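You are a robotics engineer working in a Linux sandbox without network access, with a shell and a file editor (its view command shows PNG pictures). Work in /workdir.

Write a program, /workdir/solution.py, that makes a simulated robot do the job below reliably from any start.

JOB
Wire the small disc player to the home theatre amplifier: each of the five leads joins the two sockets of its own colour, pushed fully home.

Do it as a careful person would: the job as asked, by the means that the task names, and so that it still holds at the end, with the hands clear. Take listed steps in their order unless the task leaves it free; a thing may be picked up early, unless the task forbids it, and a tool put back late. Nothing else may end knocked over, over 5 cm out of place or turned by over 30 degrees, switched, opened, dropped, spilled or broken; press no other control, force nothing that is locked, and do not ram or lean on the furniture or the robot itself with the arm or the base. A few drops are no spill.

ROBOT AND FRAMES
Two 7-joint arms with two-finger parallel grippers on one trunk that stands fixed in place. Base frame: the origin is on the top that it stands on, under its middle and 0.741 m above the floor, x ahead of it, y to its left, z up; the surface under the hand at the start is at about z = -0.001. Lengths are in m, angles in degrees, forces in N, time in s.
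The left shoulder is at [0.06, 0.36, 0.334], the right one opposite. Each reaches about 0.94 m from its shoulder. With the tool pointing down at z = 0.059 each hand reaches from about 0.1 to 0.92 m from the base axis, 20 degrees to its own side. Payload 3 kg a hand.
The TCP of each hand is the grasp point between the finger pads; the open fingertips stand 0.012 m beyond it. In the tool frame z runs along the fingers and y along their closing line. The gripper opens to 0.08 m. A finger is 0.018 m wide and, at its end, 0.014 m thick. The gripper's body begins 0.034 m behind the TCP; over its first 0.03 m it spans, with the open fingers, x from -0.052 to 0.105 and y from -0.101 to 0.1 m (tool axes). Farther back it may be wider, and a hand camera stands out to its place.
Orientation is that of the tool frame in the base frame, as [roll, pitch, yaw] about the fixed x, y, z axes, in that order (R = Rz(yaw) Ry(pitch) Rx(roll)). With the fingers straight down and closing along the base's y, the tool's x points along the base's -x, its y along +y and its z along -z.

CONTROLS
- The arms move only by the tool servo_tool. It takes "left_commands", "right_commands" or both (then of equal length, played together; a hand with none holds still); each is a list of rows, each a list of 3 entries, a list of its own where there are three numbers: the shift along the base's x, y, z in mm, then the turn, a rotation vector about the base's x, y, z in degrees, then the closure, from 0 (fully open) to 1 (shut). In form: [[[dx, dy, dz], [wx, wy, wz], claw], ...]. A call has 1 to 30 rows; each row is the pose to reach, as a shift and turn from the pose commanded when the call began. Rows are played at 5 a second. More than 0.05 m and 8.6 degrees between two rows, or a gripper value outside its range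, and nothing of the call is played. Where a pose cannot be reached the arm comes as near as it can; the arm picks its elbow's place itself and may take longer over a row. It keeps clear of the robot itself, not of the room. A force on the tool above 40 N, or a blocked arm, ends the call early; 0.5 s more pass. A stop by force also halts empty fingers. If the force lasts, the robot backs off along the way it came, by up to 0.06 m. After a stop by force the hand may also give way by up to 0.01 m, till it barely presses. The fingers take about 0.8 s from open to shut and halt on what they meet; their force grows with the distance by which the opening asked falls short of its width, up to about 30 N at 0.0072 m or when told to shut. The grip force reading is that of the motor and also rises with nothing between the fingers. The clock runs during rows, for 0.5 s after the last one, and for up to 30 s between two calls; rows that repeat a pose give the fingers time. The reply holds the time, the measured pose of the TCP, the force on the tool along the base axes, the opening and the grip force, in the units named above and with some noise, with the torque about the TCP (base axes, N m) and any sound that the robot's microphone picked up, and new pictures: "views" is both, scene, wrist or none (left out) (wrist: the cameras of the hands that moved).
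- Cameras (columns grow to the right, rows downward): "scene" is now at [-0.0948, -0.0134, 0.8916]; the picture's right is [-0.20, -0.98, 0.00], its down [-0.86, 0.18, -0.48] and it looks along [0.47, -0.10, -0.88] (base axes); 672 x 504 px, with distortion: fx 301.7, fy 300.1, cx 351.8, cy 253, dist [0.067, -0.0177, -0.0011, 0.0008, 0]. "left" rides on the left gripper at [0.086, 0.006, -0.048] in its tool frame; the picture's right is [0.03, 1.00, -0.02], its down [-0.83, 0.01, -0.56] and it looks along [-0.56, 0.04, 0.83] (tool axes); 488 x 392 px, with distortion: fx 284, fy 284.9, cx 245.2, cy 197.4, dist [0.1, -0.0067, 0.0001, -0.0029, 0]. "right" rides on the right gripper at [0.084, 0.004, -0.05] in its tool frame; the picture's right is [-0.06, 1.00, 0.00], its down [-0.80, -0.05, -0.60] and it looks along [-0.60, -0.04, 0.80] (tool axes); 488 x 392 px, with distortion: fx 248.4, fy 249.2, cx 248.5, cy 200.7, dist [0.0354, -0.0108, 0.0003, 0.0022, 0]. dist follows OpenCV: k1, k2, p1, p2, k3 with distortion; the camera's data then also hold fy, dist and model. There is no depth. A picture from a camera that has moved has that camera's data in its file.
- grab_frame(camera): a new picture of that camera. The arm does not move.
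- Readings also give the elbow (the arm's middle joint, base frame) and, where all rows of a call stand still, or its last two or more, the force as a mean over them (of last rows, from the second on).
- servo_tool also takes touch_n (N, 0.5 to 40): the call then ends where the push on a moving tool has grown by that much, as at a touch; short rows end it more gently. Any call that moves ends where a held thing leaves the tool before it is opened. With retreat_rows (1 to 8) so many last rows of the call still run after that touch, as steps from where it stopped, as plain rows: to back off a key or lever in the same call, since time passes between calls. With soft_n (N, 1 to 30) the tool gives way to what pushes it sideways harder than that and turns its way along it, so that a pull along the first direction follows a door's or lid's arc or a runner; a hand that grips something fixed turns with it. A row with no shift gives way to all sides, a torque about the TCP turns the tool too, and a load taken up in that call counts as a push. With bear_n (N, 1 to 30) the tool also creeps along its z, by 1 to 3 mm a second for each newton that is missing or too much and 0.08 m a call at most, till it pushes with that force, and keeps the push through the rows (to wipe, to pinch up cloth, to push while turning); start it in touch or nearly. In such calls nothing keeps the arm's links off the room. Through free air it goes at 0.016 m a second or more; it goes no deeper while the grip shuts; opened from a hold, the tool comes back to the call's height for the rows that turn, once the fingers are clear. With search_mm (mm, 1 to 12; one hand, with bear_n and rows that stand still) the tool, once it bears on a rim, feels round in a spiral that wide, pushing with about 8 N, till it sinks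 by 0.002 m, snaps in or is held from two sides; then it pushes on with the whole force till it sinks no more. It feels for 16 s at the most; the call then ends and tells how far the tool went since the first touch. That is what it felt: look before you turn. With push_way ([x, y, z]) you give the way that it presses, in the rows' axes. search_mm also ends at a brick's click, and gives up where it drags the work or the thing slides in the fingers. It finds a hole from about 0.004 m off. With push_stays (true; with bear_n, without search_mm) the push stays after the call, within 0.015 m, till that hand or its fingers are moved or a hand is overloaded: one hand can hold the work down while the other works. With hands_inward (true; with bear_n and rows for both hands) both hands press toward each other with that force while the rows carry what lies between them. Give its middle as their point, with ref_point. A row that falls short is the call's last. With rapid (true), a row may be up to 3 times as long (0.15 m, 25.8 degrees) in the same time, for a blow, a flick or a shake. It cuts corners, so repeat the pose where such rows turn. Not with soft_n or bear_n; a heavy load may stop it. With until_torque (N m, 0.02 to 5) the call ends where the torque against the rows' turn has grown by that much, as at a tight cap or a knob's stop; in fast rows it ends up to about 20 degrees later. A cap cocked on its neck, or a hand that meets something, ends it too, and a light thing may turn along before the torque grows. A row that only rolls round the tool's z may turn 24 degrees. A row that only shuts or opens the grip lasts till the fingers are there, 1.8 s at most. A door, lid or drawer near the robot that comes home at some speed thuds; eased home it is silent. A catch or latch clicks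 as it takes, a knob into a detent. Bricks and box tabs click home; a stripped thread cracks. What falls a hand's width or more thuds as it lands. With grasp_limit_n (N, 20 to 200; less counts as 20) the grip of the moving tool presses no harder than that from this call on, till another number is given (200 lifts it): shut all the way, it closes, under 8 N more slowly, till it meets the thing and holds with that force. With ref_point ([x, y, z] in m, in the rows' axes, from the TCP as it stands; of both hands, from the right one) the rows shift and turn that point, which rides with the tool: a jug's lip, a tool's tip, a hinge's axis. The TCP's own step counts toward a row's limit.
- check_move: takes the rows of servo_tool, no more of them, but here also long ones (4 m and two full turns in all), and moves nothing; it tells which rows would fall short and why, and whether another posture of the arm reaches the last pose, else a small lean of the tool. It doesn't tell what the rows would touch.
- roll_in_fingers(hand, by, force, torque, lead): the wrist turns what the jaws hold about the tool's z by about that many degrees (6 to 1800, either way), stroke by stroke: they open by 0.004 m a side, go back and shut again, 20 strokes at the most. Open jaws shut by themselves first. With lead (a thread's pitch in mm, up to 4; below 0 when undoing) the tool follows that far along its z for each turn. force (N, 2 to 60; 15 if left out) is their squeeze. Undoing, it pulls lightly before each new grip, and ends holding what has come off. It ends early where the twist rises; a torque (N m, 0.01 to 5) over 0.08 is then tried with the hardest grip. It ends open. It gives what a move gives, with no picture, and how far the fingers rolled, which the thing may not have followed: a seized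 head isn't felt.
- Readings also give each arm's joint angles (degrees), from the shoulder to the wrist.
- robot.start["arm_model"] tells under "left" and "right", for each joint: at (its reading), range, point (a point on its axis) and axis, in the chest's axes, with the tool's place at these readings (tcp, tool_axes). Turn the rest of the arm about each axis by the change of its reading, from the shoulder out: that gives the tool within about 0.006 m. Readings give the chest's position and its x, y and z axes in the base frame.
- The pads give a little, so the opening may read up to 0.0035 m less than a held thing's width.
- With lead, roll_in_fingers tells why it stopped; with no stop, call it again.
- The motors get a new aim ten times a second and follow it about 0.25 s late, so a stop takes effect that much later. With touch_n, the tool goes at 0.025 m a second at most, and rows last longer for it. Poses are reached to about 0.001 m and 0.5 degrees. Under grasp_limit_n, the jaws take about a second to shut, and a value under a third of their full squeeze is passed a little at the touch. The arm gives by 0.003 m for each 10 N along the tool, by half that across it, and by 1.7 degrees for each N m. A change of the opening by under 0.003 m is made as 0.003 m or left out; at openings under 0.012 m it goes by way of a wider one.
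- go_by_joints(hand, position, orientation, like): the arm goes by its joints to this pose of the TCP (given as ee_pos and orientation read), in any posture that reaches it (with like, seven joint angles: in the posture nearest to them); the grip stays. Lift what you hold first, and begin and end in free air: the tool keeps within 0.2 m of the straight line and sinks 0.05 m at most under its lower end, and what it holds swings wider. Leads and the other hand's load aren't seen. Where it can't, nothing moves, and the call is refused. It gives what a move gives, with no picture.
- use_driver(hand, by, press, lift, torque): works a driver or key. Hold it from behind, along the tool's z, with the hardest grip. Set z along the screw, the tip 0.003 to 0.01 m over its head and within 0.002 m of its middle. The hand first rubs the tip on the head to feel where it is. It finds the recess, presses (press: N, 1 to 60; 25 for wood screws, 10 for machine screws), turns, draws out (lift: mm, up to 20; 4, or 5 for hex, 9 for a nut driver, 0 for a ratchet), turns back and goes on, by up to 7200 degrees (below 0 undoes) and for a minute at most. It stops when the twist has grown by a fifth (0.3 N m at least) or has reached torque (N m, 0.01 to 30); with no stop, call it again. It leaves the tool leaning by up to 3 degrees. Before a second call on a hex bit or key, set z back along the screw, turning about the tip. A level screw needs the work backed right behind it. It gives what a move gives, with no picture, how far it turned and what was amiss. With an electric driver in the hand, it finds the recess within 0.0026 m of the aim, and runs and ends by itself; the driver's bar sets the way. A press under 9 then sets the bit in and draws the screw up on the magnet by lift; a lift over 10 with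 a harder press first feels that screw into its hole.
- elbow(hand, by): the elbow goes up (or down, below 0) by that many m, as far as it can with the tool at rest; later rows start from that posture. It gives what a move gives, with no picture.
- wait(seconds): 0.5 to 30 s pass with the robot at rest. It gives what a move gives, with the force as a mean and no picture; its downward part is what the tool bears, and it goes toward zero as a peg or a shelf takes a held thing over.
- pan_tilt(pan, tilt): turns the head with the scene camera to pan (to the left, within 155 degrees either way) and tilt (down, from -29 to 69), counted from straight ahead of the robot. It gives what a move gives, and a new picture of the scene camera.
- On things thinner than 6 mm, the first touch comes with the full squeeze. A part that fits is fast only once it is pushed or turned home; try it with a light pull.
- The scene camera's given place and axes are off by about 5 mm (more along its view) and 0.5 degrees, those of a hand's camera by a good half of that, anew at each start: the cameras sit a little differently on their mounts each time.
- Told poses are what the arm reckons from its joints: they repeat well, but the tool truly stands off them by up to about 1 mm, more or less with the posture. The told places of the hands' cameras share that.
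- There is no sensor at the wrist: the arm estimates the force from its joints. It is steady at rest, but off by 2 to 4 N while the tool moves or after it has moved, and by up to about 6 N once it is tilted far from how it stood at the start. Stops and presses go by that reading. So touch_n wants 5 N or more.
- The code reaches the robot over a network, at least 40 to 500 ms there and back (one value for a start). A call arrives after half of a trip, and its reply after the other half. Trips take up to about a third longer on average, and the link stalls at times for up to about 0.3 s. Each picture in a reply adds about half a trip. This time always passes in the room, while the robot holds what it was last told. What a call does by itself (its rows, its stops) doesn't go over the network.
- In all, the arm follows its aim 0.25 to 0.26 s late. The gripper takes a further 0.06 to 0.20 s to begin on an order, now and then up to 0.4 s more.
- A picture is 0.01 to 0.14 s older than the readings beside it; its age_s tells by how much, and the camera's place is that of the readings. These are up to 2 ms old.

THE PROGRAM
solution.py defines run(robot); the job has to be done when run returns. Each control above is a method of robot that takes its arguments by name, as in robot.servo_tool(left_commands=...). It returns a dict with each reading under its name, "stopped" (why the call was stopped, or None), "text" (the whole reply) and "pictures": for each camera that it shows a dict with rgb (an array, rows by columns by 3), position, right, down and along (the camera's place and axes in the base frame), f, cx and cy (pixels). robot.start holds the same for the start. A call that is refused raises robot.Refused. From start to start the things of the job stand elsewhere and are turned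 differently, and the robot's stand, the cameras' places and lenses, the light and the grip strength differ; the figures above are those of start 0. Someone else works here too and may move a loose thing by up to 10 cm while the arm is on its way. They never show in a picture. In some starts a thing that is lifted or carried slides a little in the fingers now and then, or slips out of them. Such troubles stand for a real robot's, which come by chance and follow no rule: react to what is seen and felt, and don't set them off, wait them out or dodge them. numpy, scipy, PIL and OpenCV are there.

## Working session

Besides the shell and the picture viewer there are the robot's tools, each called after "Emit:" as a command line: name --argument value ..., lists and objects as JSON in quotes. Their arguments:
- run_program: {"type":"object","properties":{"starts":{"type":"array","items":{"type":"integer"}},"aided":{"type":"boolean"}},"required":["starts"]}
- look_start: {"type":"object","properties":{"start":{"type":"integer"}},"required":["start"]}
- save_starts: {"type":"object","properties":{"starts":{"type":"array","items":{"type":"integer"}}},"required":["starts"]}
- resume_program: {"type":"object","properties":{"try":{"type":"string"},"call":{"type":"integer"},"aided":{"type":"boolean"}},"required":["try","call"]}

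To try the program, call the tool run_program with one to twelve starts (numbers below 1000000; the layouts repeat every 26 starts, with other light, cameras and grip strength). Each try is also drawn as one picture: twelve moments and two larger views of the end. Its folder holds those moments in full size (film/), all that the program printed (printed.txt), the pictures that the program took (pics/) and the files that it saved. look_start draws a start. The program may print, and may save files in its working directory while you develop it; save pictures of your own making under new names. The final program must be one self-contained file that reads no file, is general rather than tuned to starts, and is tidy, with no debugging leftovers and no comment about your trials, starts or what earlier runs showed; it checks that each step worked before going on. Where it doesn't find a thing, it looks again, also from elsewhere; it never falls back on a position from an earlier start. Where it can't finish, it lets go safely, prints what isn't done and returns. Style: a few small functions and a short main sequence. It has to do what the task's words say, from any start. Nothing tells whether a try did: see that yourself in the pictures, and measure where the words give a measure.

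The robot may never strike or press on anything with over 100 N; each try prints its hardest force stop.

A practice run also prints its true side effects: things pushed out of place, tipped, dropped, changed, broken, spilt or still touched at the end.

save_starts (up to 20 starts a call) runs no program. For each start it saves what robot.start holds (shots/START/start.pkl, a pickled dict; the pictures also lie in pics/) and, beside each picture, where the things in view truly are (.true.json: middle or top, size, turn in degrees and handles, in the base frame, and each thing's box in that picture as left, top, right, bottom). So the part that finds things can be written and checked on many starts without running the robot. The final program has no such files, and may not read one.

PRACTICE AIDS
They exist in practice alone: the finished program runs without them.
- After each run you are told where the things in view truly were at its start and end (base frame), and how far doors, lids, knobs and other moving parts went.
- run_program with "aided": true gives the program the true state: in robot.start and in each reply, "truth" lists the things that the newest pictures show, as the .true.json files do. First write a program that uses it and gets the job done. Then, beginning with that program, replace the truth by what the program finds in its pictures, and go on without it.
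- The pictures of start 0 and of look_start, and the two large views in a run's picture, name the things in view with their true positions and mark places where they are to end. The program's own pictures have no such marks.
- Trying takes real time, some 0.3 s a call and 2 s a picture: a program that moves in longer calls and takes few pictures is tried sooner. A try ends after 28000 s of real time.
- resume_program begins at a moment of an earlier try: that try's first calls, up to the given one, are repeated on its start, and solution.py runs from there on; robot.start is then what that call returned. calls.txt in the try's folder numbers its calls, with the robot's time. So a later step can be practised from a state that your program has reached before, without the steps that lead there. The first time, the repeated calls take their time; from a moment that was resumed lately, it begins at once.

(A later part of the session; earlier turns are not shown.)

```bash
cd /workdir/dev; cat src/a_head.py src/f*.py
```

```text
"""Wire the disc player to the amplifier: five leads, each between the two sockets of its colour.

The head camera spots the two rows of sockets, and a hand's camera measures them. Then, step by step,
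both hands look over the bench and one end of a lead is dealt with. A plug that lies free is picked up,
guided into its socket, pushed till it snaps in and checked to sit flush. A plug that is hemmed in,
hidden or out of reach is first drawn to a free place by its cable. Last, all ten plugs are inspected.

Lengths are in m, angles in degrees, forces in N. A heading is a direction on the bench.
"""
import itertools
from dataclasses import dataclass, field, replace

import cv2
import numpy as np
from scipy import ndimage
from scipy.optimize import linear_sum_assignment
from scipy.spatial import cKDTree
from scipy.spatial.transform import Rotation

COLOURS = ("red", "green", "blue", "yellow", "white")
TYPICAL_TINT = np.array([1.0, 0.55, 0.5, 1.1, 0.6])
CABLE_TINT = np.array([0.95, 0.55, 0.47, 0.82, 0.6])
UP = np.array([0.0, 0.0, 1.0])

# A plug, along its axis from the middle of its coloured body.
BODY_HALF, BODY_RADIUS = 0.013, 0.0058
BOOT_END, BOOT_RADIUS = -0.022, 0.0034
PIN_END = 0.026
CABLE_RADIUS, CABLE_LENGTH = 0.0018, 0.47
AXIS_HEIGHT, ENTERED, FLUSH = 0.0053, 0.003, 0.003
# A plug whose cable holds its tail up sits off its usual place in the fingers, by this times the sine of its dip.
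DIP_SHIFT = np.array([-0.014, 0.0, BODY_HALF])

# A box, roughly; the spacing and height of its sockets are measured.
SOCKET_PITCH, HEIGHT_PER_PITCH, DISC_PER_PITCH = 0.038, 1.052, 0.277
SOCKET_HEIGHT = HEIGHT_PER_PITCH * SOCKET_PITCH
BOX_HALF_WIDTH, BOX_DEPTH, BOX_HEIGHT = 0.135, 0.19, 0.10

# The robot. Leaning ahead keeps the hand's body off the boxes and its camera off the bench.
SHOULDER, WRIST_MIDDLE, WIDE_OPEN, SPREAD = np.array([0.06, 0.36, 0.334]), -45.0, 0.08, 0.076
LEAN, TRAVEL_HEIGHT, CARRY_HEIGHT, GRIP_BACK = 14.0, 0.125, 0.115, 0.0045
PROBES = 0.0017 * np.array([(0, 0), (0, 1), (0, -1), (1, 0), (-1, 0), (0, 2), (1, 1), (-1, 1)])
GIVE = 0.0003  # how far the arm yields for each newton
MOST_STEPS = 45


class Setback(Exception):
    """A step did not work out; the hand is made free and the bench is looked at anew."""


# ---------------------------------------------------------------- geometry

def along(heading):
    angle = np.radians(heading)
    return np.stack([np.cos(angle), np.sin(angle), np.zeros_like(angle)], axis=-1)


def leftward(heading):
    return along(heading + 90.0)


def heading_of(vector):
    return np.degrees(np.arctan2(vector[..., 1], vector[..., 0]))


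def wrapped(angle):
    return (angle + 180.0) % 360.0 - 180.0


def length(vector):
    return np.linalg.norm(vector, axis=-1)


def lattice(*axes):
    """All combinations of the given values, one per row."""
    return np.array(list(itertools.product(*axes)), dtype=float)


def arc(first, last, count):
    """Points on an upright unit circle as (ahead, left, up), counted from its left over its top."""
    return np.roll(along(np.linspace(first, last, count)), 1, axis=-1)


def placed(points, origin, heading):
    """Points given as (ahead, left, up) from one or many places and headings, in the base frame."""
    heading = np.asarray(heading, dtype=float)[..., None]
    return (np.asarray(origin)[..., None, :] + points[..., :1] * along(heading)
            + points[..., 1:2] * leftward(heading) + points[..., 2:] * UP)


def tool_rotation(heading, lean):
    """Fingers down, leaning ahead by `lean`, with the hand's camera behind them."""
    return Rotation.from_euler("yz", [180.0 - lean, heading], degrees=True)


def climb(score, guesses, steps, halvings=5):
    """The parameters with the highest score near the best of the guesses, and that score."""
    guesses = np.atleast_2d(guesses)
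    best = guesses[np.argmax(score(guesses))]
    moves = lattice(*[(0, -step, step) if step else (0,) for step in steps])
    for _ in range(12 * halvings):
        scores = score(best + moves)
        best = best + moves[np.argmax(scores)]
        if np.argmax(scores) == 0:
            moves, halvings = moves / 2, halvings - 1
            if halvings == 0:
                break
    return best, float(scores.max())


# ---------------------------------------------------------------- pictures

class View:
    """A picture and the place it was taken from."""

    def __init__(self, picture, correction=0.0):
        self.origin = np.asarray(picture["position"]) + correction
        self.axes = np.array([picture["right"], picture["down"], picture["along"]]).T
        self.focal = picture["f"], picture.get("fy", picture["f"])
        self.centre = picture["cx"], picture["cy"]
        self.distortion = picture.get("dist", np.zeros(5))
        self.rgb = cv2.GaussianBlur(np.asarray(picture["rgb"], dtype=np.float32), (0, 0), 0.6)

    def pixels(self, points):
        local = ((points - self.origin) @ self.axes).astype(np.float32)
        depth = np.maximum(local[..., 2], 1e-3)
        x, y = np.clip(local[..., 0] / depth, -1.6, 1.6), np.clip(local[..., 1] / depth, -1.3, 1.3)
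        k1, k2, p1, p2, k3 = map(float, self.distortion)
        r2 = x * x + y * y
        gain = 1 + r2 * (k1 + r2 * (k2 + r2 * k3))
        column = self.focal[0] * (x * gain + 2 * p1 * x * y + p2 * (r2 + 2 * x * x)) + self.centre[0]
        row = self.focal[1] * (y * gain + 2 * p2 * x * y + p1 * (r2 + 2 * y * y)) + self.centre[1]
        return column, row

    def colour(self, points):
        """The colour seen toward each point; not a number where it is out of the picture."""
        column, row = (np.float32(part).reshape(-1, points.shape[-2]) for part in self.pixels(points))
        seen = cv2.remap(self.rgb, column, row, cv2.INTER_LINEAR, borderValue=(np.nan,) * 3)
        return seen.reshape(points.shape)

    def brightness(self, points):
        return self.colour(points).max(axis=-1)

    def blank(self, corners):
        """Strike out the part of the picture that a convex body covers."""
        outline = cv2.convexHull(np.stack(self.pixels(corners), axis=-1).astype(np.int32))
        cv2.fillConvexPoly(self.rgb, outline, (np.nan,) * 3)


def tints(rgb):
    """How red, green, blue, yellow and white each colour is, on a logarithmic scale."""
    r, g, b = np.moveaxis(np.log(rgb + 10.0), -1, 0)
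    return np.stack([r - np.maximum(g, b), g - np.maximum(r, b), b - np.maximum(r, g),
                     np.minimum(r, g) - b, np.minimum(np.minimum(r, g), b)], axis=-1)


def hue(rgb):
    """The index in COLOURS that each colour is most like; all greys count as white."""
    strengths = tints(np.nan_to_num(rgb)) / TYPICAL_TINT
    strengths[..., 4] = 0.4
    return np.argmax(strengths, axis=-1)


def contrast(bright, dark):
    """A score for each stretch of an edge, in which no single strong stretch prevails."""
    step = np.nan_to_num(bright - dark) / 40.0
    return np.sign(step) * np.log1p(np.abs(step))


def camera_offset(view, arm):
    """How far the camera sits from its told place (tool axes), by the black pads on the white fingers."""
    position, rotation, half = arm.position, arm.rotation, arm.gap / 2
    side = [(0.009, half + 0.0100, z, 0, 1, 0) for z in np.linspace(-0.005, 0.009, 10)]
    top = [(x, half + 0.0088, -0.0055, 0, 0, -1) for x in np.linspace(-0.005, 0.008, 10)]
    outline = np.array(side + top)
    outline = np.vstack([outline, outline * (1, -1, 1, 1, -1, 1)])
    edge, outward = position + rotation.apply(outline[:, :3]), rotation.apply(outline[:, 3:])

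    def score(offsets, reach):
        points = edge - rotation.apply(offsets)[:, None]
        return contrast(view.brightness(points + reach * outward),
                        view.brightness(points - reach * outward)).mean(axis=1)

    span = np.linspace(-0.0075, 0.0075, 11)
    offset, _ = climb(lambda o: score(o, 0.0015), lattice(span, span, span), [0.001] * 3, 2)
    return climb(lambda o: score(o, 0.0004), offset + lattice(*[span / 5] * 3), [0.0003] * 3, 4)[0]



# ---------------------------------------------------------------- planning

# Points on the fingers, the body and the camera of a hand, in tool axes.
HAND = np.vstack([lattice([-0.009, 0.009], [-0.024, 0, 0.024], [0.012, -0.01]),
                  lattice([-0.032, 0.032], np.linspace(-0.1, 0.1, 11), [-0.034, -0.07, -0.11]),
                  lattice([-0.052, 0.07, 0.105], [-0.045, 0, 0.045], [-0.045, -0.08])])
FORBIDDEN = 100.0
MOST_SLACK = 0.18  # a longer tail than this does not lie down straight


@dataclass
class Grip:
    """Where an arm takes a lead: by the plug's body, or by the cable `slack` behind the plug's middle."""
    arm: Arm
    spot: np.ndarray
    heading: float
    slack: float = 0.0
    lean: float = LEAN
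    opening: float = 0.018
    cost: float = 0.0
    about: float = 0.0  # 180 where the hand faces away from the plug
    halfway: bool = False


def tip_drop(lean):
    """How far the fingertips reach below the grasp point."""
    return 0.012 * np.cos(np.radians(lean)) + 0.009 * np.sin(np.radians(lean))


def hand_room(bench, spots, headings, lean):
    """How far a hand that touches the top there stays from the boxes, their plugs and the robot's stand."""
    blocks = [(np.array([0.0, y, 0.0]), 0.0, (x, half, 1.0))
              for x, y, half in ((0.07, 0, 0.06), (0.16, SHOULDER[1], 0.11), (0.16, -SHOULDER[1], 0.11))]
    for panel in bench.panels:
        blocks.append((panel.middle + BOX_DEPTH / 2 * along(panel.heading), panel.heading,
                       (BOX_DEPTH / 2, BOX_HALF_WIDTH, BOX_HEIGHT - SOCKET_HEIGHT)))
        blocks += [(panel.socket(colour), panel.heading, (0.04, 0.008, 0.006)) for colour in panel.filled]
    hand = placed(tool_rotation(0, lean).apply(HAND), spots * (1, 1, 0) + (bench.top + tip_drop(lean)) * UP, headings)
    return np.min([(np.abs((hand - centre) @ np.array([along(heading), leftward(heading), UP]).T) - half_size)
                   .max(axis=-1).min(axis=-1) for centre, heading, half_size in blocks], axis=0)


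def clutter_around(bench, plug):
    """Everything on the bench but this plug and the first stretch of its cable."""
    own = np.vstack([plug.outline(), *np.linspace(plug.cable[:-1], plug.cable[1:], 5)])
    cables = np.vstack(list(bench.cables.values()))
    foreign = cables[cKDTree(own[:, :2]).query(cables[:, :2])[0] > 0.0045]
    others = [other.outline() for other in bench.plugs if other.quality and other is not plug]
    return cKDTree(np.vstack([foreign, *others])[:, :2])


def finger_room(clutter, spots, headings, opening):
    """How far the open fingers stay from the clutter."""
    footprint = lattice(np.linspace(-0.008, 0.009, 7), np.linspace(-1, 1, 15) * (opening / 2 + 0.012), [0])
    return clutter.query(placed(footprint, spots, headings)[..., :2], distance_upper_bound=0.04)[0].min(axis=-1)


def curl(bench, panel, turn):
    """How near this turn of a plug that is bound for this box comes to putting a loop in its cable; 1 is too near."""
    return np.abs(bench.side(panel) * turn + 45) / 185


def carrying_strain(bench, arm, spots, headings, panel, colour):
    """How awkward it is for this arm to take a plug from there to its socket."""
    goal = panel.socket(colour) - 0.05 * along(panel.heading), panel.heading
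    turn = arm.unwound(*goal) - arm.unwound(spots, headings)
    return np.maximum(np.maximum(arm.strain(spots, headings), arm.strain(*goal)), curl(bench, panel, turn))


def possible_grips(bench, plug, panel):
    """Ways to take this end. Cheapest is the plug's body if it lies free, then a free bit of cable near it."""
    clutter, tried, grips = clutter_around(bench, plug), bench.tried[plug.colour], []
    for arm in bench.arms:
        if plug.quality:
            grips.append(Grip(arm, plug.middle - GRIP_BACK * along(plug.heading), plug.heading))
        for k, skew, about in itertools.product(range(2, len(plug.cable) - 1), (0, -25, 25), (0, 180)):
            heading = heading_of(plug.cable[k - 1] - plug.cable[k + 1]) + skew + about
            slack = plug.hidden + 0.01 * k - BOOT_END
            cost = np.interp(slack, [0, 0.13, 0.3], [1.8, 2.8, 6]) + abs(skew) / 50 + about / 150
            grips.append(Grip(arm, plug.cable[k], heading, slack, 0.0, 0.012, cost, about))
    for grip in grips:
        room = finger_room(clutter, grip.spot, grip.heading, grip.opening)
        if grip.slack:
            strain = grip.arm.strain(grip.spot, grip.heading)
            grip.cost += np.interp(room, [0.002, 0.008], [0.8, 0]) + 0.5 * len(tried)
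        else:
            strain = carrying_strain(bench, grip.arm, grip.spot, grip.heading, panel, plug.colour)
        grip.cost += (strain + 5 * (room < 0.0028) + 5 * sum(length(grip.spot - spot) < 0.015 for spot in tried)
                      + FORBIDDEN * (strain > 1 or hand_room(bench, grip.spot, grip.heading, grip.lean) < 0.005))
    return [grip for grip in grips if grip.cost < FORBIDDEN]


def destination(bench, plug):
    """The box for this end. The left strand of a loose lead goes to the left box, so that no loop forms."""
    panels, ends = bench.open_panels(plug.colour), bench.ends(plug.colour)
    if len(panels) == 1:
        return panels[0]
    centre = np.median(np.vstack([bench.cables[plug.colour], plug.cable]), axis=0)
    weights = np.arange(min(16, *(len(end.cable) for end in ends))) ** 2
    own, other, *_ = [np.average(end.cable[:len(weights)], axis=0, weights=weights)
                      for end in sorted(ends, key=lambda end: end is not plug)] + [centre]
    onward = np.mean([end.middle for end in ends], axis=0) - centre if len(ends) == 2 else 0.0
    left = leftward(heading_of(onward + 0.05 * along(bench.heading)))
    return panels[0] if (own - other) @ left > 0 else panels[1]


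def upset(bench, panel, colour, loose_end):
    """How badly a lead's loose end would be crossed, and how badly dragged, by plugging the other into this box."""
    way = panel.socket(colour) - loose_end
    apart = way @ leftward(bench.heading) * bench.side(panel)
    return np.interp(apart, [0.01, 0.07], [6, 0]), np.interp(length(way), [0.3, 0.36], [0, 5])


def sweeps_over(end, other, panel):
    """Whether carrying one end to its box would draw its cable over the other end, from which it now lies apart."""
    goal = panel.socket(end.colour) - 0.04 * along(panel.heading)
    swept = np.float32([end.cable[-1][:2], end.middle[:2], goal[:2]])
    return (length(end.cable[:15, None] - other.cable[:15]).min() > 0.008
            and any(cv2.pointPolygonTest(swept, tuple(point[:2]), True) > 0.005 for point in other.cable[:8]))


def next_step(bench):
    """The plug to deal with next, its box and its grip; None if there is none.

    Where neither end of a lead can go in first without upsetting the other, one is laid halfway to its socket.
    """
    for colour in bench.queue():
        ends, upsets = bench.ends(colour), np.zeros((2, 2))
        panels = [destination(bench, end) for end in ends]
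        if len(ends) == len(bench.open_panels(colour)) == 2:
            for k, (end, other, panel) in enumerate(zip(ends, ends[::-1], panels)):
                crossing, dragging = upset(bench, panel, colour, other.middle)
                upsets[k] = max(crossing, 6 * sweeps_over(end, other, panel)), dragging
        halfway = upsets.sum(axis=1).min() > 1.5 and len(bench.tried[colour]) < 3
        steps = [(grip.cost + crossing + (0 if halfway else dragging), end, panel, replace(grip, halfway=halfway))
                 for end, panel, (crossing, dragging) in zip(ends, panels, upsets)
                 for grip in possible_grips(bench, end, panel)]
        if steps:
            return min(steps, key=lambda step: step[0])[1:]
    return None


def lift_allowed(bench, plug, grip, spots):
    """How high a held lead can go above these spots without pulling on its plugged end; 0 if too far off."""
    heights = np.full(spots.shape[:-1], np.clip(0.09 + 0.8 * grip.slack, TRAVEL_HEIGHT, 0.22))
    for panel in bench.panels:
        if plug.colour in panel.filled:
            away = length((spots - panel.socket(plug.colour) + 0.035 * along(panel.heading))[..., :2])
            spare = (0.78 * (CABLE_LENGTH - grip.slack)) ** 2 - away ** 2
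            heights = np.minimum(heights, (spare > 0) * (SOCKET_HEIGHT + np.sqrt(np.abs(spare))))
    return heights


def tangle_costs(bench, plug, panel, grip, spots, middles, headings):
    """How likely a lead that is laid down like this is to cross itself or to rest on the leads that are wired."""
    costs = np.abs(wrapped(headings - heading_of(middles - plug.cable[:17][-1]))) / 60
    costs += 4 * (curl(bench, panel, grip.arm.unwound(spots, headings + grip.about) - grip.arm.heading) > 1)
    other_panel = bench.panels[panel is bench.panels[0]]
    if plug.colour in other_panel.filled or grip.halfway:
        other_ends = [other_panel.socket(plug.colour)]
    else:
        other_ends = [end.middle for end in bench.ends(plug.colour) if end is not plug]
    for other_end, places in itertools.product(other_ends, (spots, middles)):
        costs += np.interp((places - other_end) @ leftward(bench.heading) * bench.side(panel), [0, 0.07], [3, 0])
    if grip.halfway:
        costs += upset(bench, other_panel, plug.colour, middles)[1]
    wired = [bench.cables[colour] for colour in COLOURS if not bench.open_panels(colour)]
    if wired:
        stretch = np.linspace(middles, spots - 0.05 * along(headings), 12)[..., :2]
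        room = cKDTree(np.vstack(wired)[:, :2]).query(stretch, distance_upper_bound=0.02)[0].min(axis=0)
        costs += np.interp(room, [0.008, 0.02], [2, 0])
    return costs


def free_place(bench, plug, panel, grip):
    """A spot to lay a held lead down at and a heading for its plug, so that the plug is easy to pick up."""
    poses = lattice(np.arange(-0.32, -0.08, 0.015), np.arange(-0.33, 0.34, 0.015), np.arange(-80, 81, 20))
    spots, headings = placed(poses * (1, 1, 0), bench.point(0, 0, 0), bench.heading), bench.heading + poses[:, 2]
    middles, facings = spots + min(grip.slack, MOST_SLACK) * along(headings), headings + grip.about
    clutter, asides = clutter_around(bench, plug), bench.left_of_middle(middles)
    strain = np.min([carrying_strain(bench, arm, middles, headings, panel, plug.colour) for arm in bench.arms], axis=0)
    barred = (hand_room(bench, spots, facings, grip.lean) < 0.02) | (grip.arm.strain(spots, facings) > 0.95)
    costs = (np.interp(finger_room(clutter, middles, headings, 0.018), [0, 0.012, 0.04], [5, 1.5, 0])
             + np.interp(finger_room(clutter, spots, headings, grip.opening), [0, 0.01], [0.7, 0])
             + np.interp(hand_room(bench, middles, headings, LEAN), [0.01, 0.02, 0.05], [6, 1, 0])
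             + np.interp(strain, [0.7, 0.93, 1, 1.3], [0, 2.3, 6, 9]) + 3 * (np.abs(asides) > 0.27)
             + 4 * np.abs(asides - bench.left_of_middle(panel.socket(plug.colour)))
             + 5 * length((spots - grip.arm.position)[:, :2])
             + np.interp(lift_allowed(bench, plug, grip, spots), [0.06, TRAVEL_HEIGHT], [FORBIDDEN, 0])
             + sum(length(spots - spot) < 0.03 for spot in bench.tried[plug.colour])
             + tangle_costs(bench, plug, panel, grip, spots, middles, headings) + FORBIDDEN * barred)
    return spots[np.argmin(costs)], headings[np.argmin(costs)]
```

```bash
cd /workdir/dev; cat src/c_arm.py src/g_handle.py src/h_main.py
```

```text
# ---------------------------------------------------------------- arms

class Arm:
    """One arm and its newest readings. Poses are a position, a heading and a lean."""

    def __init__(self, robot, side):
        self.robot, self.side, self.sign = robot, side, 1 if side == "left" else -1
        self.shoulder = SHOULDER * (1, self.sign, 1)
        self.opening, self.parked = WIDE_OPEN, False
        self.read(robot.start)
        self.camera_offset = camera_offset(View(robot.start["pictures"][side]), self)

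    def read(self, reply):
        self.position, self.force, self.elbow, self.gap = (
            np.array(reply[f"{self.side}_{name}"]) for name in ("ee_pos", "wrist_force", "elbow", "finger_gap"))
        self.rotation = Rotation.from_euler("xyz", reply[f"{self.side}_orientation"], degrees=True)
        _, across, fingers = self.rotation.as_matrix().T
        self.heading = self.unwound(self.position, heading_of(across) - 90.0)
        self.lean = np.degrees(np.arctan2(fingers @ along(self.heading), -fingers[2]))
        return reply

    @property
    def holding(self):
        return self.opening == 0 and self.gap > 0.0008

    def wrist_turn(self, position, heading):
        """Roughly the angle of the last joint, within half a turn of the middle of its range."""
        turn = self.sign * (heading - heading_of(position - self.shoulder))
        return wrapped(turn - WRIST_MIDDLE) + WRIST_MIDDLE

    def unwound(self, position, heading):
        return heading_of(position - self.shoulder) + self.sign * self.wrist_turn(position, heading)

    def strain(self, position, heading):
        """How awkward a pose near the bench is for this arm; above 1 it is out of reach."""
        radius = length((position - 0.05 * along(heading) - self.shoulder)[..., :2])
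        return np.maximum(np.abs(radius - 0.53) / 0.24, np.abs(self.wrist_turn(position, heading) - WRIST_MIDDLE) / 155)

    def move(self, position=None, heading=None, lean=None, opening=None, step=0.04, hold=0, **guards):
        """Go straight to a pose; what is left out stays as it is. Gives the last reply."""
        self.opening, self.parked = self.opening if opening is None else opening, False
        turning = heading is not None
        goal = np.array([*(self.position if position is None else position), self.heading, self.lean])
        if turning:
            goal[3:] = self.unwound(goal[:3], heading), lean
        while True:
            here = np.array([*self.position, self.heading, self.lean])
            count = int(np.ceil(max(length((goal - here)[:3]) / step, length((goal - here)[3:]) / 7.0, 0.5)))
            rows = [[(1000 * (pose[:3] - self.position)).tolist(),
                     (turning * (tool_rotation(*pose[3:]) * self.rotation.inv()).as_rotvec(degrees=True)).tolist(),
                     1 - self.opening / WIDE_OPEN] for pose in np.linspace(here, goal, count + 1)[1:25]]
            commands = {f"{self.side}_commands": rows + rows[-1:] * hold}
            reply = self.read(self.robot.servo_tool(**commands, **guards))
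            if reply["stopped"] or count == len(rows):
                return reply

    def reach(self, position, heading, lean, **options):
        """A move through free air, which has to arrive."""
        if self.move(position, heading, lean, **options)["stopped"] or length(position - self.position) > 0.012:
            raise Setback(f"the {self.side} hand did not get where it was sent")
        if abs((self.elbow - self.shoulder) @ leftward(heading_of(position - self.shoulder))) > 0.07:
            self.read(self.robot.elbow(hand=self.side, by=0.2))

    def press(self, direction, distance, force, step=0.001):
        """Creep on till something pushes back with that force. Gives the replies."""
        start, replies = self.position, []
        for _ in range(8):
            left, spare = distance - (self.position - start) @ direction, force + min(self.force @ direction, 0.0)
            if replies and (replies[-1]["stopped"] or left < 0.002 or spare < 4):
                break
            goal = self.position + min(left, 23.5 * step) * direction
            replies.append(self.move(goal, step=step, touch_n=max(spare, 5.0)))
        return replies

    def swing(self, position, heading, lean):
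        """A long way through free air, ending with the elbow up."""
        like = [-self.sign * heading_of(position - self.shoulder), 0, 0, 130, 0, 50, self.wrist_turn(position, heading)]
        orientation = tool_rotation(heading, lean).as_euler("xyz", degrees=True)
        self.parked = False
        try:
            reply = self.robot.go_by_joints(hand=self.side, position=position.tolist(),
                                            orientation=orientation.tolist(), like=np.array(like).tolist())
        except self.robot.Refused:
            return self.reach(position, heading, lean)
        if self.read(reply)["stopped"]:
            raise Setback(f"the {self.side} arm was stopped on its way")

    def park(self, toward):
        """Hold the hand level: above the other arm's wrist, below any shelf."""
        bearing = heading_of(toward - self.shoulder)
        if not self.parked:
            self.swing(self.shoulder + 0.53 * along(bearing) + 0.25 * UP, bearing, 75.0)
        self.parked = True

    def look(self, past_fingers=True):
        """A picture taken at rest; as a rule with the fingers struck out."""
        self.move()
        picture = self.robot.grab_frame(camera=self.side)["pictures"][self.side]
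        view = View(picture, self.rotation.apply(self.camera_offset))
        finger = lattice([-0.012, 0.012], [self.gap / 2 - 0.002, self.gap / 2 + 0.017], [-0.034, 0.014])
        finger[2::4, 1] += 0.017
        for side in (-1, 1) * past_fingers:
            view.blank(self.position + self.rotation.apply(finger * (1, side, 1)))
        return view


# ---------------------------------------------------------------- handling a lead

def find_boot(view, middle, heading, poses):
    """Which pose (ahead, left, up, dip) off a place a plug seen from behind has; None if it does not show."""
    middles, reach = placed(poses[:, :3], middle, heading), 0.005 * length(middle - view.origin)
    axes = placed(along(-poses[:, 3])[:, [0, 2, 1]], np.zeros(3), heading)

    def fall(ahead, radius):
        rings = (placed((radius + out) * arc(15, 165, 9), middles + ahead * axes, heading) for out in (-reach, reach))
        return contrast(*map(view.brightness, rings)).mean(axis=1)

    scores = (fall(BOOT_END, CABLE_RADIUS) - fall(-BODY_HALF, BOOT_RADIUS)) / 2
    find_boot.score = scores.max()
    return poses[np.argmax(scores)] if scores.max() > 0.42 else None


def seat_in_fingers(arm, colour):
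    """The lean that makes the held plug level, and where its middle then lies from the grasp point."""
    usual = np.array([GRIP_BACK, 0, AXIS_HEIGHT - tip_drop(LEAN)])
    poses = lattice([0], np.linspace(-0.0015, 0.0015, 11), [0], np.arange(-14, 60, 0.5))
    poses[:, :3] += np.outer(np.sin(np.radians(poses[:, 3])), DIP_SHIFT)
    view = arm.look(past_fingers=False)
    pose = find_boot(view, placed(usual[None], arm.position, arm.heading)[0], arm.heading, poses)
    if pose is None or not -4 < pose[3] < 16:
        raise Setback(f"the {colour} plug sits askew in the fingers")
    pose = pose * (1, 0, 1, 1) * (pose[3] > 0)
    return LEAN + pose[3], Rotation.from_euler("y", -pose[3], degrees=True).apply(usual + pose[:3])


def aim_at_plug(bench, view, plug):
    """The spot and heading for the fingers, from a close view of the plug."""
    sightings = chart_of(bench, view, plug.middle, 0.06).plugs(plug.colour)
    seen = distinct([near for near in sightings if length(near.middle - plug.middle) < 0.016
                     and abs((near.middle - plug.middle) @ leftward(plug.heading)) < 0.008], 1)
    if not seen:
        raise Setback(f"the {plug.colour} plug is not where it was seen")
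    middle, heading = seen[0].middle, seen[0].heading
    pose = find_boot(view, middle, heading, lattice(np.linspace(-0.005, 0.003, 33), [-0.0007, 0, 0.0007], [0], [0]))
    return middle + ((-0.001 if pose is None else pose[0]) - GRIP_BACK) * along(heading), heading


def aim_at_cable(bench, view, plug, grip):
    """The spot and heading for the fingers, from a close view of the cable."""
    offsets = chart_of(bench, view, grip.spot, 0.06).cables()[plug.colour] - grip.spot
    aside = offsets[(np.abs(offsets @ along(grip.heading)) < 0.007) & (length(offsets) < 0.02)] @ leftward(grip.heading)
    if len(aside) < 2:
        raise Setback(f"the {plug.colour} cable is not where it was seen")
    print('   AIM', aside[np.abs(aside - min(aside, key=abs)) < 0.006].mean() * 1000)
    return grip.spot + aside[np.abs(aside - min(aside, key=abs)) < 0.006].mean() * leftward(grip.heading), grip.heading


def holds_colour(arm, colour):
    """Whether a cable of this colour, judged against the white of the fingers, comes out from between them."""
    view, edge = arm.look(past_fingers=False), arm.gap / 2 + 0.0118
    cable, white = (view.colour(arm.position + arm.rotation.apply(points))
                    for points in (lattice([0.012, 0.013, 0.014], [-0.0007, 0, 0.0007], np.linspace(-0.008, 0.01, 7)),
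                                   lattice([0.009], [-edge, edge], [0, 0.003, 0.006])))
    white = np.median(white, axis=0)
    cable = np.median(cable.reshape(9, -1, 3), axis=0) * white.mean() / (white + 1)
    bright_enough = cable.max(axis=-1) > (0.5 * white.mean() if colour == "white" else 0)
    return np.any(bright_enough & (hue(cable) == COLOURS.index(colour)))


def laden_side(arm):
    """Which finger carries a cable on its black pad: 1 for the left, -1 for the right, 0 for neither."""
    view, across, marks = arm.look(past_fingers=False), arm.gap / 2 + np.linspace(0.001, 0.008, 8), np.zeros(2)
    for depths, heights, glare in (([0.003, 0.006, 0.009], [-0.0055], 3), ([0.009], np.linspace(-0.004, 0.008, 7), 2)):
        rgb = np.array([view.colour(arm.position + arm.rotation.apply(lattice(depths, side * across, heights)))
                        for side in (1, -1)])
        if not np.isnan(rgb).all():
            tint = np.maximum(tints(rgb), 0) / (CABLE_TINT * (1, 1, 1, 1, glare))
            marks += np.sum(np.any(tint - np.nanpercentile(tint, 25, axis=(0, 1)) > 0.5, axis=-1), axis=1)
    print('   MARKS', marks)
    return np.sign(marks[0] - marks[1]) * (marks.max() >= 6)


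def pick_up(bench, plug, grip):
    """Feel for the top on both sides of the plug or its cable, close the fingers and lift a little."""
    arm = bench.take_arm(grip.arm)
    arm.move(opening=grip.opening)
    arm.swing(bench.above(grip.spot, TRAVEL_HEIGHT), grip.heading, grip.lean)
    spot, heading = aim_at_cable(bench, arm.look(), plug, grip) if grip.slack else aim_at_plug(bench, arm.look(), plug)
    arm.reach(bench.above(spot, 0.09), heading, grip.lean, step=0.02)
    arm.reach(bench.above(spot, tip_drop(grip.lean) + 0.015), heading, grip.lean, touch_n=10)
    arm.press(-UP, 0.022, 6.0)
    felt = arm.position[2] - tip_drop(grip.lean)
    print('   TOUCH', (felt - bench.top) * 1000)
    if felt > bench.top + (0.0065 if grip.slack else 0.0028):
        raise Setback(f"something lies beside the {plug.colour} lead")
    arm.move(opening=0.0)
    for rise in (0.012, 0.024) if grip.slack else ():
        if not arm.holding:  # the cable may stand clear of the top
            arm.move(opening=grip.opening + 0.004)
            arm.move(bench.above(spot, tip_drop(grip.lean) + rise))
            arm.move(opening=0.0)
            print('   RISE', rise * 1000)
    print('   GAP', arm.gap * 1000)
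    if not arm.holding or not (arm.gap < 0.0045 if grip.slack else 0.0085 < arm.gap < 0.0115):
        arm.move(opening=grip.opening)
        raise Setback(f"the {plug.colour} lead is not alone in the fingers")
    arm.reach(bench.above(spot, 0.04), heading, grip.lean, step=0.008)
    if grip.slack:
        if not holds_colour(arm, plug.colour):
            arm.move(opening=grip.opening)
            raise Setback(f"the fingers took another cable than the {plug.colour} one")
    else:
        bench.top = felt


def lay_down(bench, plug, panel, grip):
    """Lower what is held while drawing back, so that a dangling plug comes to lie ahead of the fingers.

    A lead that pulls taut on the way is put back where it was taken.
    """
    arm, low = grip.arm, tip_drop(grip.lean) + 0.012
    spot, heading = free_place(bench, plug, panel, grip)
    print('   LAY', spot, heading)
    crest, heading = spot + 0.6 * min(grip.slack, MOST_SLACK) * along(heading), heading + grip.about
    way = [(bench.above(arm.position, CARRY_HEIGHT), arm.heading),
           (bench.above(crest, max(lift_allowed(bench, plug, grip, crest), CARRY_HEIGHT)), heading),
           (bench.above(spot, low), heading)]
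    if any(arm.move(*pose, grip.lean, touch_n=8)["stopped"] for pose in way):
        print('   TAUT')
        spot, heading = grip.spot, grip.heading
        for height in (0.07, low):
            arm.move(bench.above(spot, height), heading, grip.lean, touch_n=15)
    arm.press(-UP, 0.012, 6.0)
    arm.move(arm.position + 0.001 * UP, opening=np.clip(0.025 + 0.4 * grip.slack, 0.045, SPREAD), hold=4)
    if not grip.slack:
        flatten(bench, arm, spot - 0.035 * along(heading), heading)


def flatten(bench, arm, spot, heading):
    """Press the cable behind a plug that was laid down flat, with the shut fingers."""
    arm.move(bench.above(arm.position, 0.06), step=0.02)
    arm.move(bench.above(spot, 0.07), heading, 0.0, opening=0.001, hold=4)
    arm.press(-UP, 0.056, 6.0, step=0.002)


def shed_cable(bench, arm):
    """Rise a little with open fingers; a cable that rides up on one of them is wiped off sideways."""
    for _ in range(4):
        arm.move(bench.above(arm.position, 0.05), step=0.02)
        side = laden_side(arm)
        print('   LADEN', side)
        if not side:
            return
        arm.move(bench.above(arm.position, tip_drop(0.0) + 0.005), touch_n=8)
        arm.move(opening=SPREAD)
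        aside = arm.position + 0.035 * side * leftward(arm.heading)
        if hand_room(bench, aside, arm.heading, 0.0) > 0.005:
            arm.move(aside, touch_n=8)


def let_go(bench, arm):
    """Open the fingers a little, rise clear of the cables, then open them wide."""
    if arm.opening == 0:
        arm.move(opening=max(arm.gap + 0.008, 0.013))
    if arm.opening < WIDE_OPEN:
        arm.move(bench.above(arm.position - 0.012 * along(arm.heading), TRAVEL_HEIGHT), step=0.02)
        arm.move(opening=WIDE_OPEN)


def refind_panel(panel, view):
    """Follow a box that has shifted. Tells whether it is still about where it was."""
    before = panel.middle
    if not (fit_panel(panel, [view], 0.024) or fit_panel(panel, [view], 0.11)):
        raise Setback("a row of sockets does not show where it should")
    return length(panel.middle - before) < 0.012


def heard_snap(replies):
    return any("snap" in (reply.get("heard") or "") for reply in replies)


def push(arm, panel, distance, force):
    """Push toward the box in short steps, yielding to side loads, which would wedge the pin, and rock the plug.

    Tells whether it was heard to snap in, and whether it bore the whole push.
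    """
    way, start, rocks, replies = along(panel.heading), arm.position, list(1.4 * PROBES), []
    while rocks and len(replies) < 24 and not heard_snap(replies[:-1]) and (arm.position - start) @ way < distance:
        missing, side_load = force + arm.force @ way, arm.force - (arm.force @ way) * way
        left, up = rocks.pop(0) if missing < 6 and not heard_snap(replies) else (0.0, 0.0)
        goal = np.array([*arm.position[:2], start[2] + up]) + left * leftward(panel.heading)
        replies.append(arm.move(goal + GIVE * (side_load + min(1.3 * missing, 13.0) * way), hold=2))
    return heard_snap([*replies, arm.move(arm.position + GIVE * arm.force)]), not rocks


def insert(bench, arm, panel, colour):
    """Guide the held plug's pin into its socket, probing around it if need be. Tells whether it snapped in."""
    def place(short, left=0.0, up=0.0):
        socket = bench.above(panel.socket(colour), HEIGHT_PER_PITCH * panel.pitch)
        return placed((-BODY_HALF - short, left, up) - hold[None], socket, panel.heading)[0]

    def depth():
        print('   SHORT', (place(0) - arm.position) @ along(panel.heading) * 1000, snapped)
        on_rim = PIN_END - BODY_HALF + (PIN_END - BOOT_END) * panel.oversize
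        return (arm.position - place(on_rim)) @ along(panel.heading)

    arm.reach(bench.above(arm.position, CARRY_HEIGHT), arm.heading, LEAN, step=0.012)
    for left, up in PROBES:
        for _ in range(2):
            before = bench.above(panel.socket(colour) - 0.0835 * along(panel.heading), CARRY_HEIGHT - 0.005)
            arm.reach(before, panel.heading, LEAN, step=0.02, touch_n=15)
            if refind_panel(panel, arm.look()):
                break
        lean, hold = seat_in_fingers(arm, colour)
        for short in (0.03, 0.025, 0.021, 0.018):
            arm.reach(place(short, left, up), panel.heading, lean, step=0.02)
        snapped = heard_snap(arm.press(along(panel.heading), 0.03, 9.0))
        if not snapped and ENTERED / 2 < depth() < 1.5 * ENTERED:
            snapped, _ = push(arm, panel, ENTERED, 10.0)
        if depth() > ENTERED:
            fit_panel(panel, [arm.look()], 0.016, discs=2, shift_only=True)
        if snapped or depth() > ENTERED:
            return snapped or push(arm, panel, 0.014, 22.0)[0]
        arm.reach(place(0.03, left, up), panel.heading, lean, step=0.005)
    raise Setback(f"the {colour} plug does not find its socket")


def protrusion(view, panel, colour):
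    """How far the plug in a socket stands out from home; None if there is no plug."""
    shift = find_boot(view, panel.socket(colour) - BODY_HALF * along(panel.heading), panel.heading,
                      lattice(np.linspace(-0.012, 0.003, 61), np.linspace(-0.004, 0.004, 17), [0], [0]))
    return None if shift is None else -shift[0] - (BODY_HALF - BOOT_END) * panel.oversize


def face_panel(bench, arm, panel, place):
    arm.reach(bench.above(place - 0.06 * along(panel.heading), TRAVEL_HEIGHT), panel.heading, 0.0)
    view = arm.look()
    refind_panel(panel, view)
    return view


def push_from_behind(bench, arm, panel, colour, out, snapped):
    """Take a plug by its boot, so that the fingers bear on its body, and push harder till it has snapped in."""
    behind = panel.socket(colour) - (np.clip(out, 0, 0.005) + 0.0405) * along(panel.heading)
    arm.reach(bench.above(behind, 0.08), panel.heading, LEAN + 2, opening=0.018, hold=2)
    arm.reach(bench.above(behind, HEIGHT_PER_PITCH * panel.pitch + 0.003), panel.heading, LEAN + 2, touch_n=10)
    arm.move(opening=0.0)
    if not arm.holding:
        panel.filled.discard(colour)
        raise Setback(f"the fingers feel no plug in the {colour} socket")
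    heard, pressed = push(arm, panel, 0.008, 24.0) if snapped else push(arm, panel, 0.02, 31.0)
    print('   BOOT', 's' * heard + 'p' * pressed, arm.gap * 1000)
    return snapped or heard, (snapped or heard or pressed) and arm.holding


def push_home(bench, arm, panel, colour, snapped):
    """Push a plug till it is seen to sit flush after a snap or the full push, following the box if that gives way."""
    pressed = False
    panel.home.discard(colour)
    for _ in range(8):
        panel.filled.add(colour)
        out = protrusion(face_panel(bench, arm, panel, (panel.middle + panel.socket(colour)) / 2), panel, colour)
        if out is None:
            panel.filled.discard(colour)
            raise Setback(f"the {colour} plug is not in its socket")
        if (snapped or pressed) and out < (FLUSH if snapped and pressed else FLUSH / 2):
            return panel.home.add(colour)
        try:
            snapped, pressed = push_from_behind(bench, arm, panel, colour, out, snapped)
        finally:
            let_go(bench, arm)
    raise Setback(f"the {colour} plug does not go home")


def deal_with(bench, plug, panel, grip):
    """Plug one end in or, where it cannot be taken well enough for that, lay it somewhere better."""
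    bench.tried[plug.colour].append(grip.spot)
    try:
        pick_up(bench, plug, grip)
        if not (grip.slack or grip.halfway):
            snapped = insert(bench, grip.arm, panel, plug.colour)
            let_go(bench, grip.arm)
            push_home(bench, grip.arm, panel, plug.colour, snapped)
            bench.tried[plug.colour].clear()
    finally:
        if grip.arm.holding:
            lay_down(bench, plug, panel, grip)
        if grip.slack and grip.arm.position[2] < bench.top + 0.05:
            shed_cable(bench, grip.arm)
        let_go(bench, grip.arm)


def inspect(bench):
    """Look at all plugs once more, and push those that stand out."""
    for panel in bench.panels:
        before = bench.above(panel.middle - 0.06 * along(panel.heading), TRAVEL_HEIGHT)
        raise_hands(bench)
        arm = bench.take_arm(min(bench.arms, key=lambda arm: arm.strain(before, panel.heading)))
        arm.swing(before, panel.heading, 0.0)
        view = face_panel(bench, arm, panel, panel.middle)
        for colour, out in [(colour, protrusion(view, panel, colour)) for colour in COLOURS]:
            if colour in panel.filled if out is None else out > FLUSH or colour not in panel.home:
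                push_home(bench, arm, panel, colour, colour in panel.home)


# ---------------------------------------------------------------- the job

def wire(bench):
    """Take one step after another, each after a fresh look, till all plugs are seen to be home."""
    inspections = 0
    for _ in range(MOST_STEPS):
        try:
            survey(bench)
            step = next_step(bench)
            if step:
                deal_with(bench, *step)
                continue
            inspections += 1
            inspect(bench)
            if not bench.undone():
                return
        except Setback as setback:
            print(f"Looking again: {setback}.")
        if inspections == 4:
            return


def run(robot):
    bench = Bench(robot)
    try:
        find_boxes(bench)
        wire(bench)
        raise_hands(bench)
    except Setback as setback:
        print(f"Stopping: {setback}.")
    undone = bench.undone()
    print(f"Leads that are not done: {', '.join(undone)}." if undone else "All ten plugs are home.")
```

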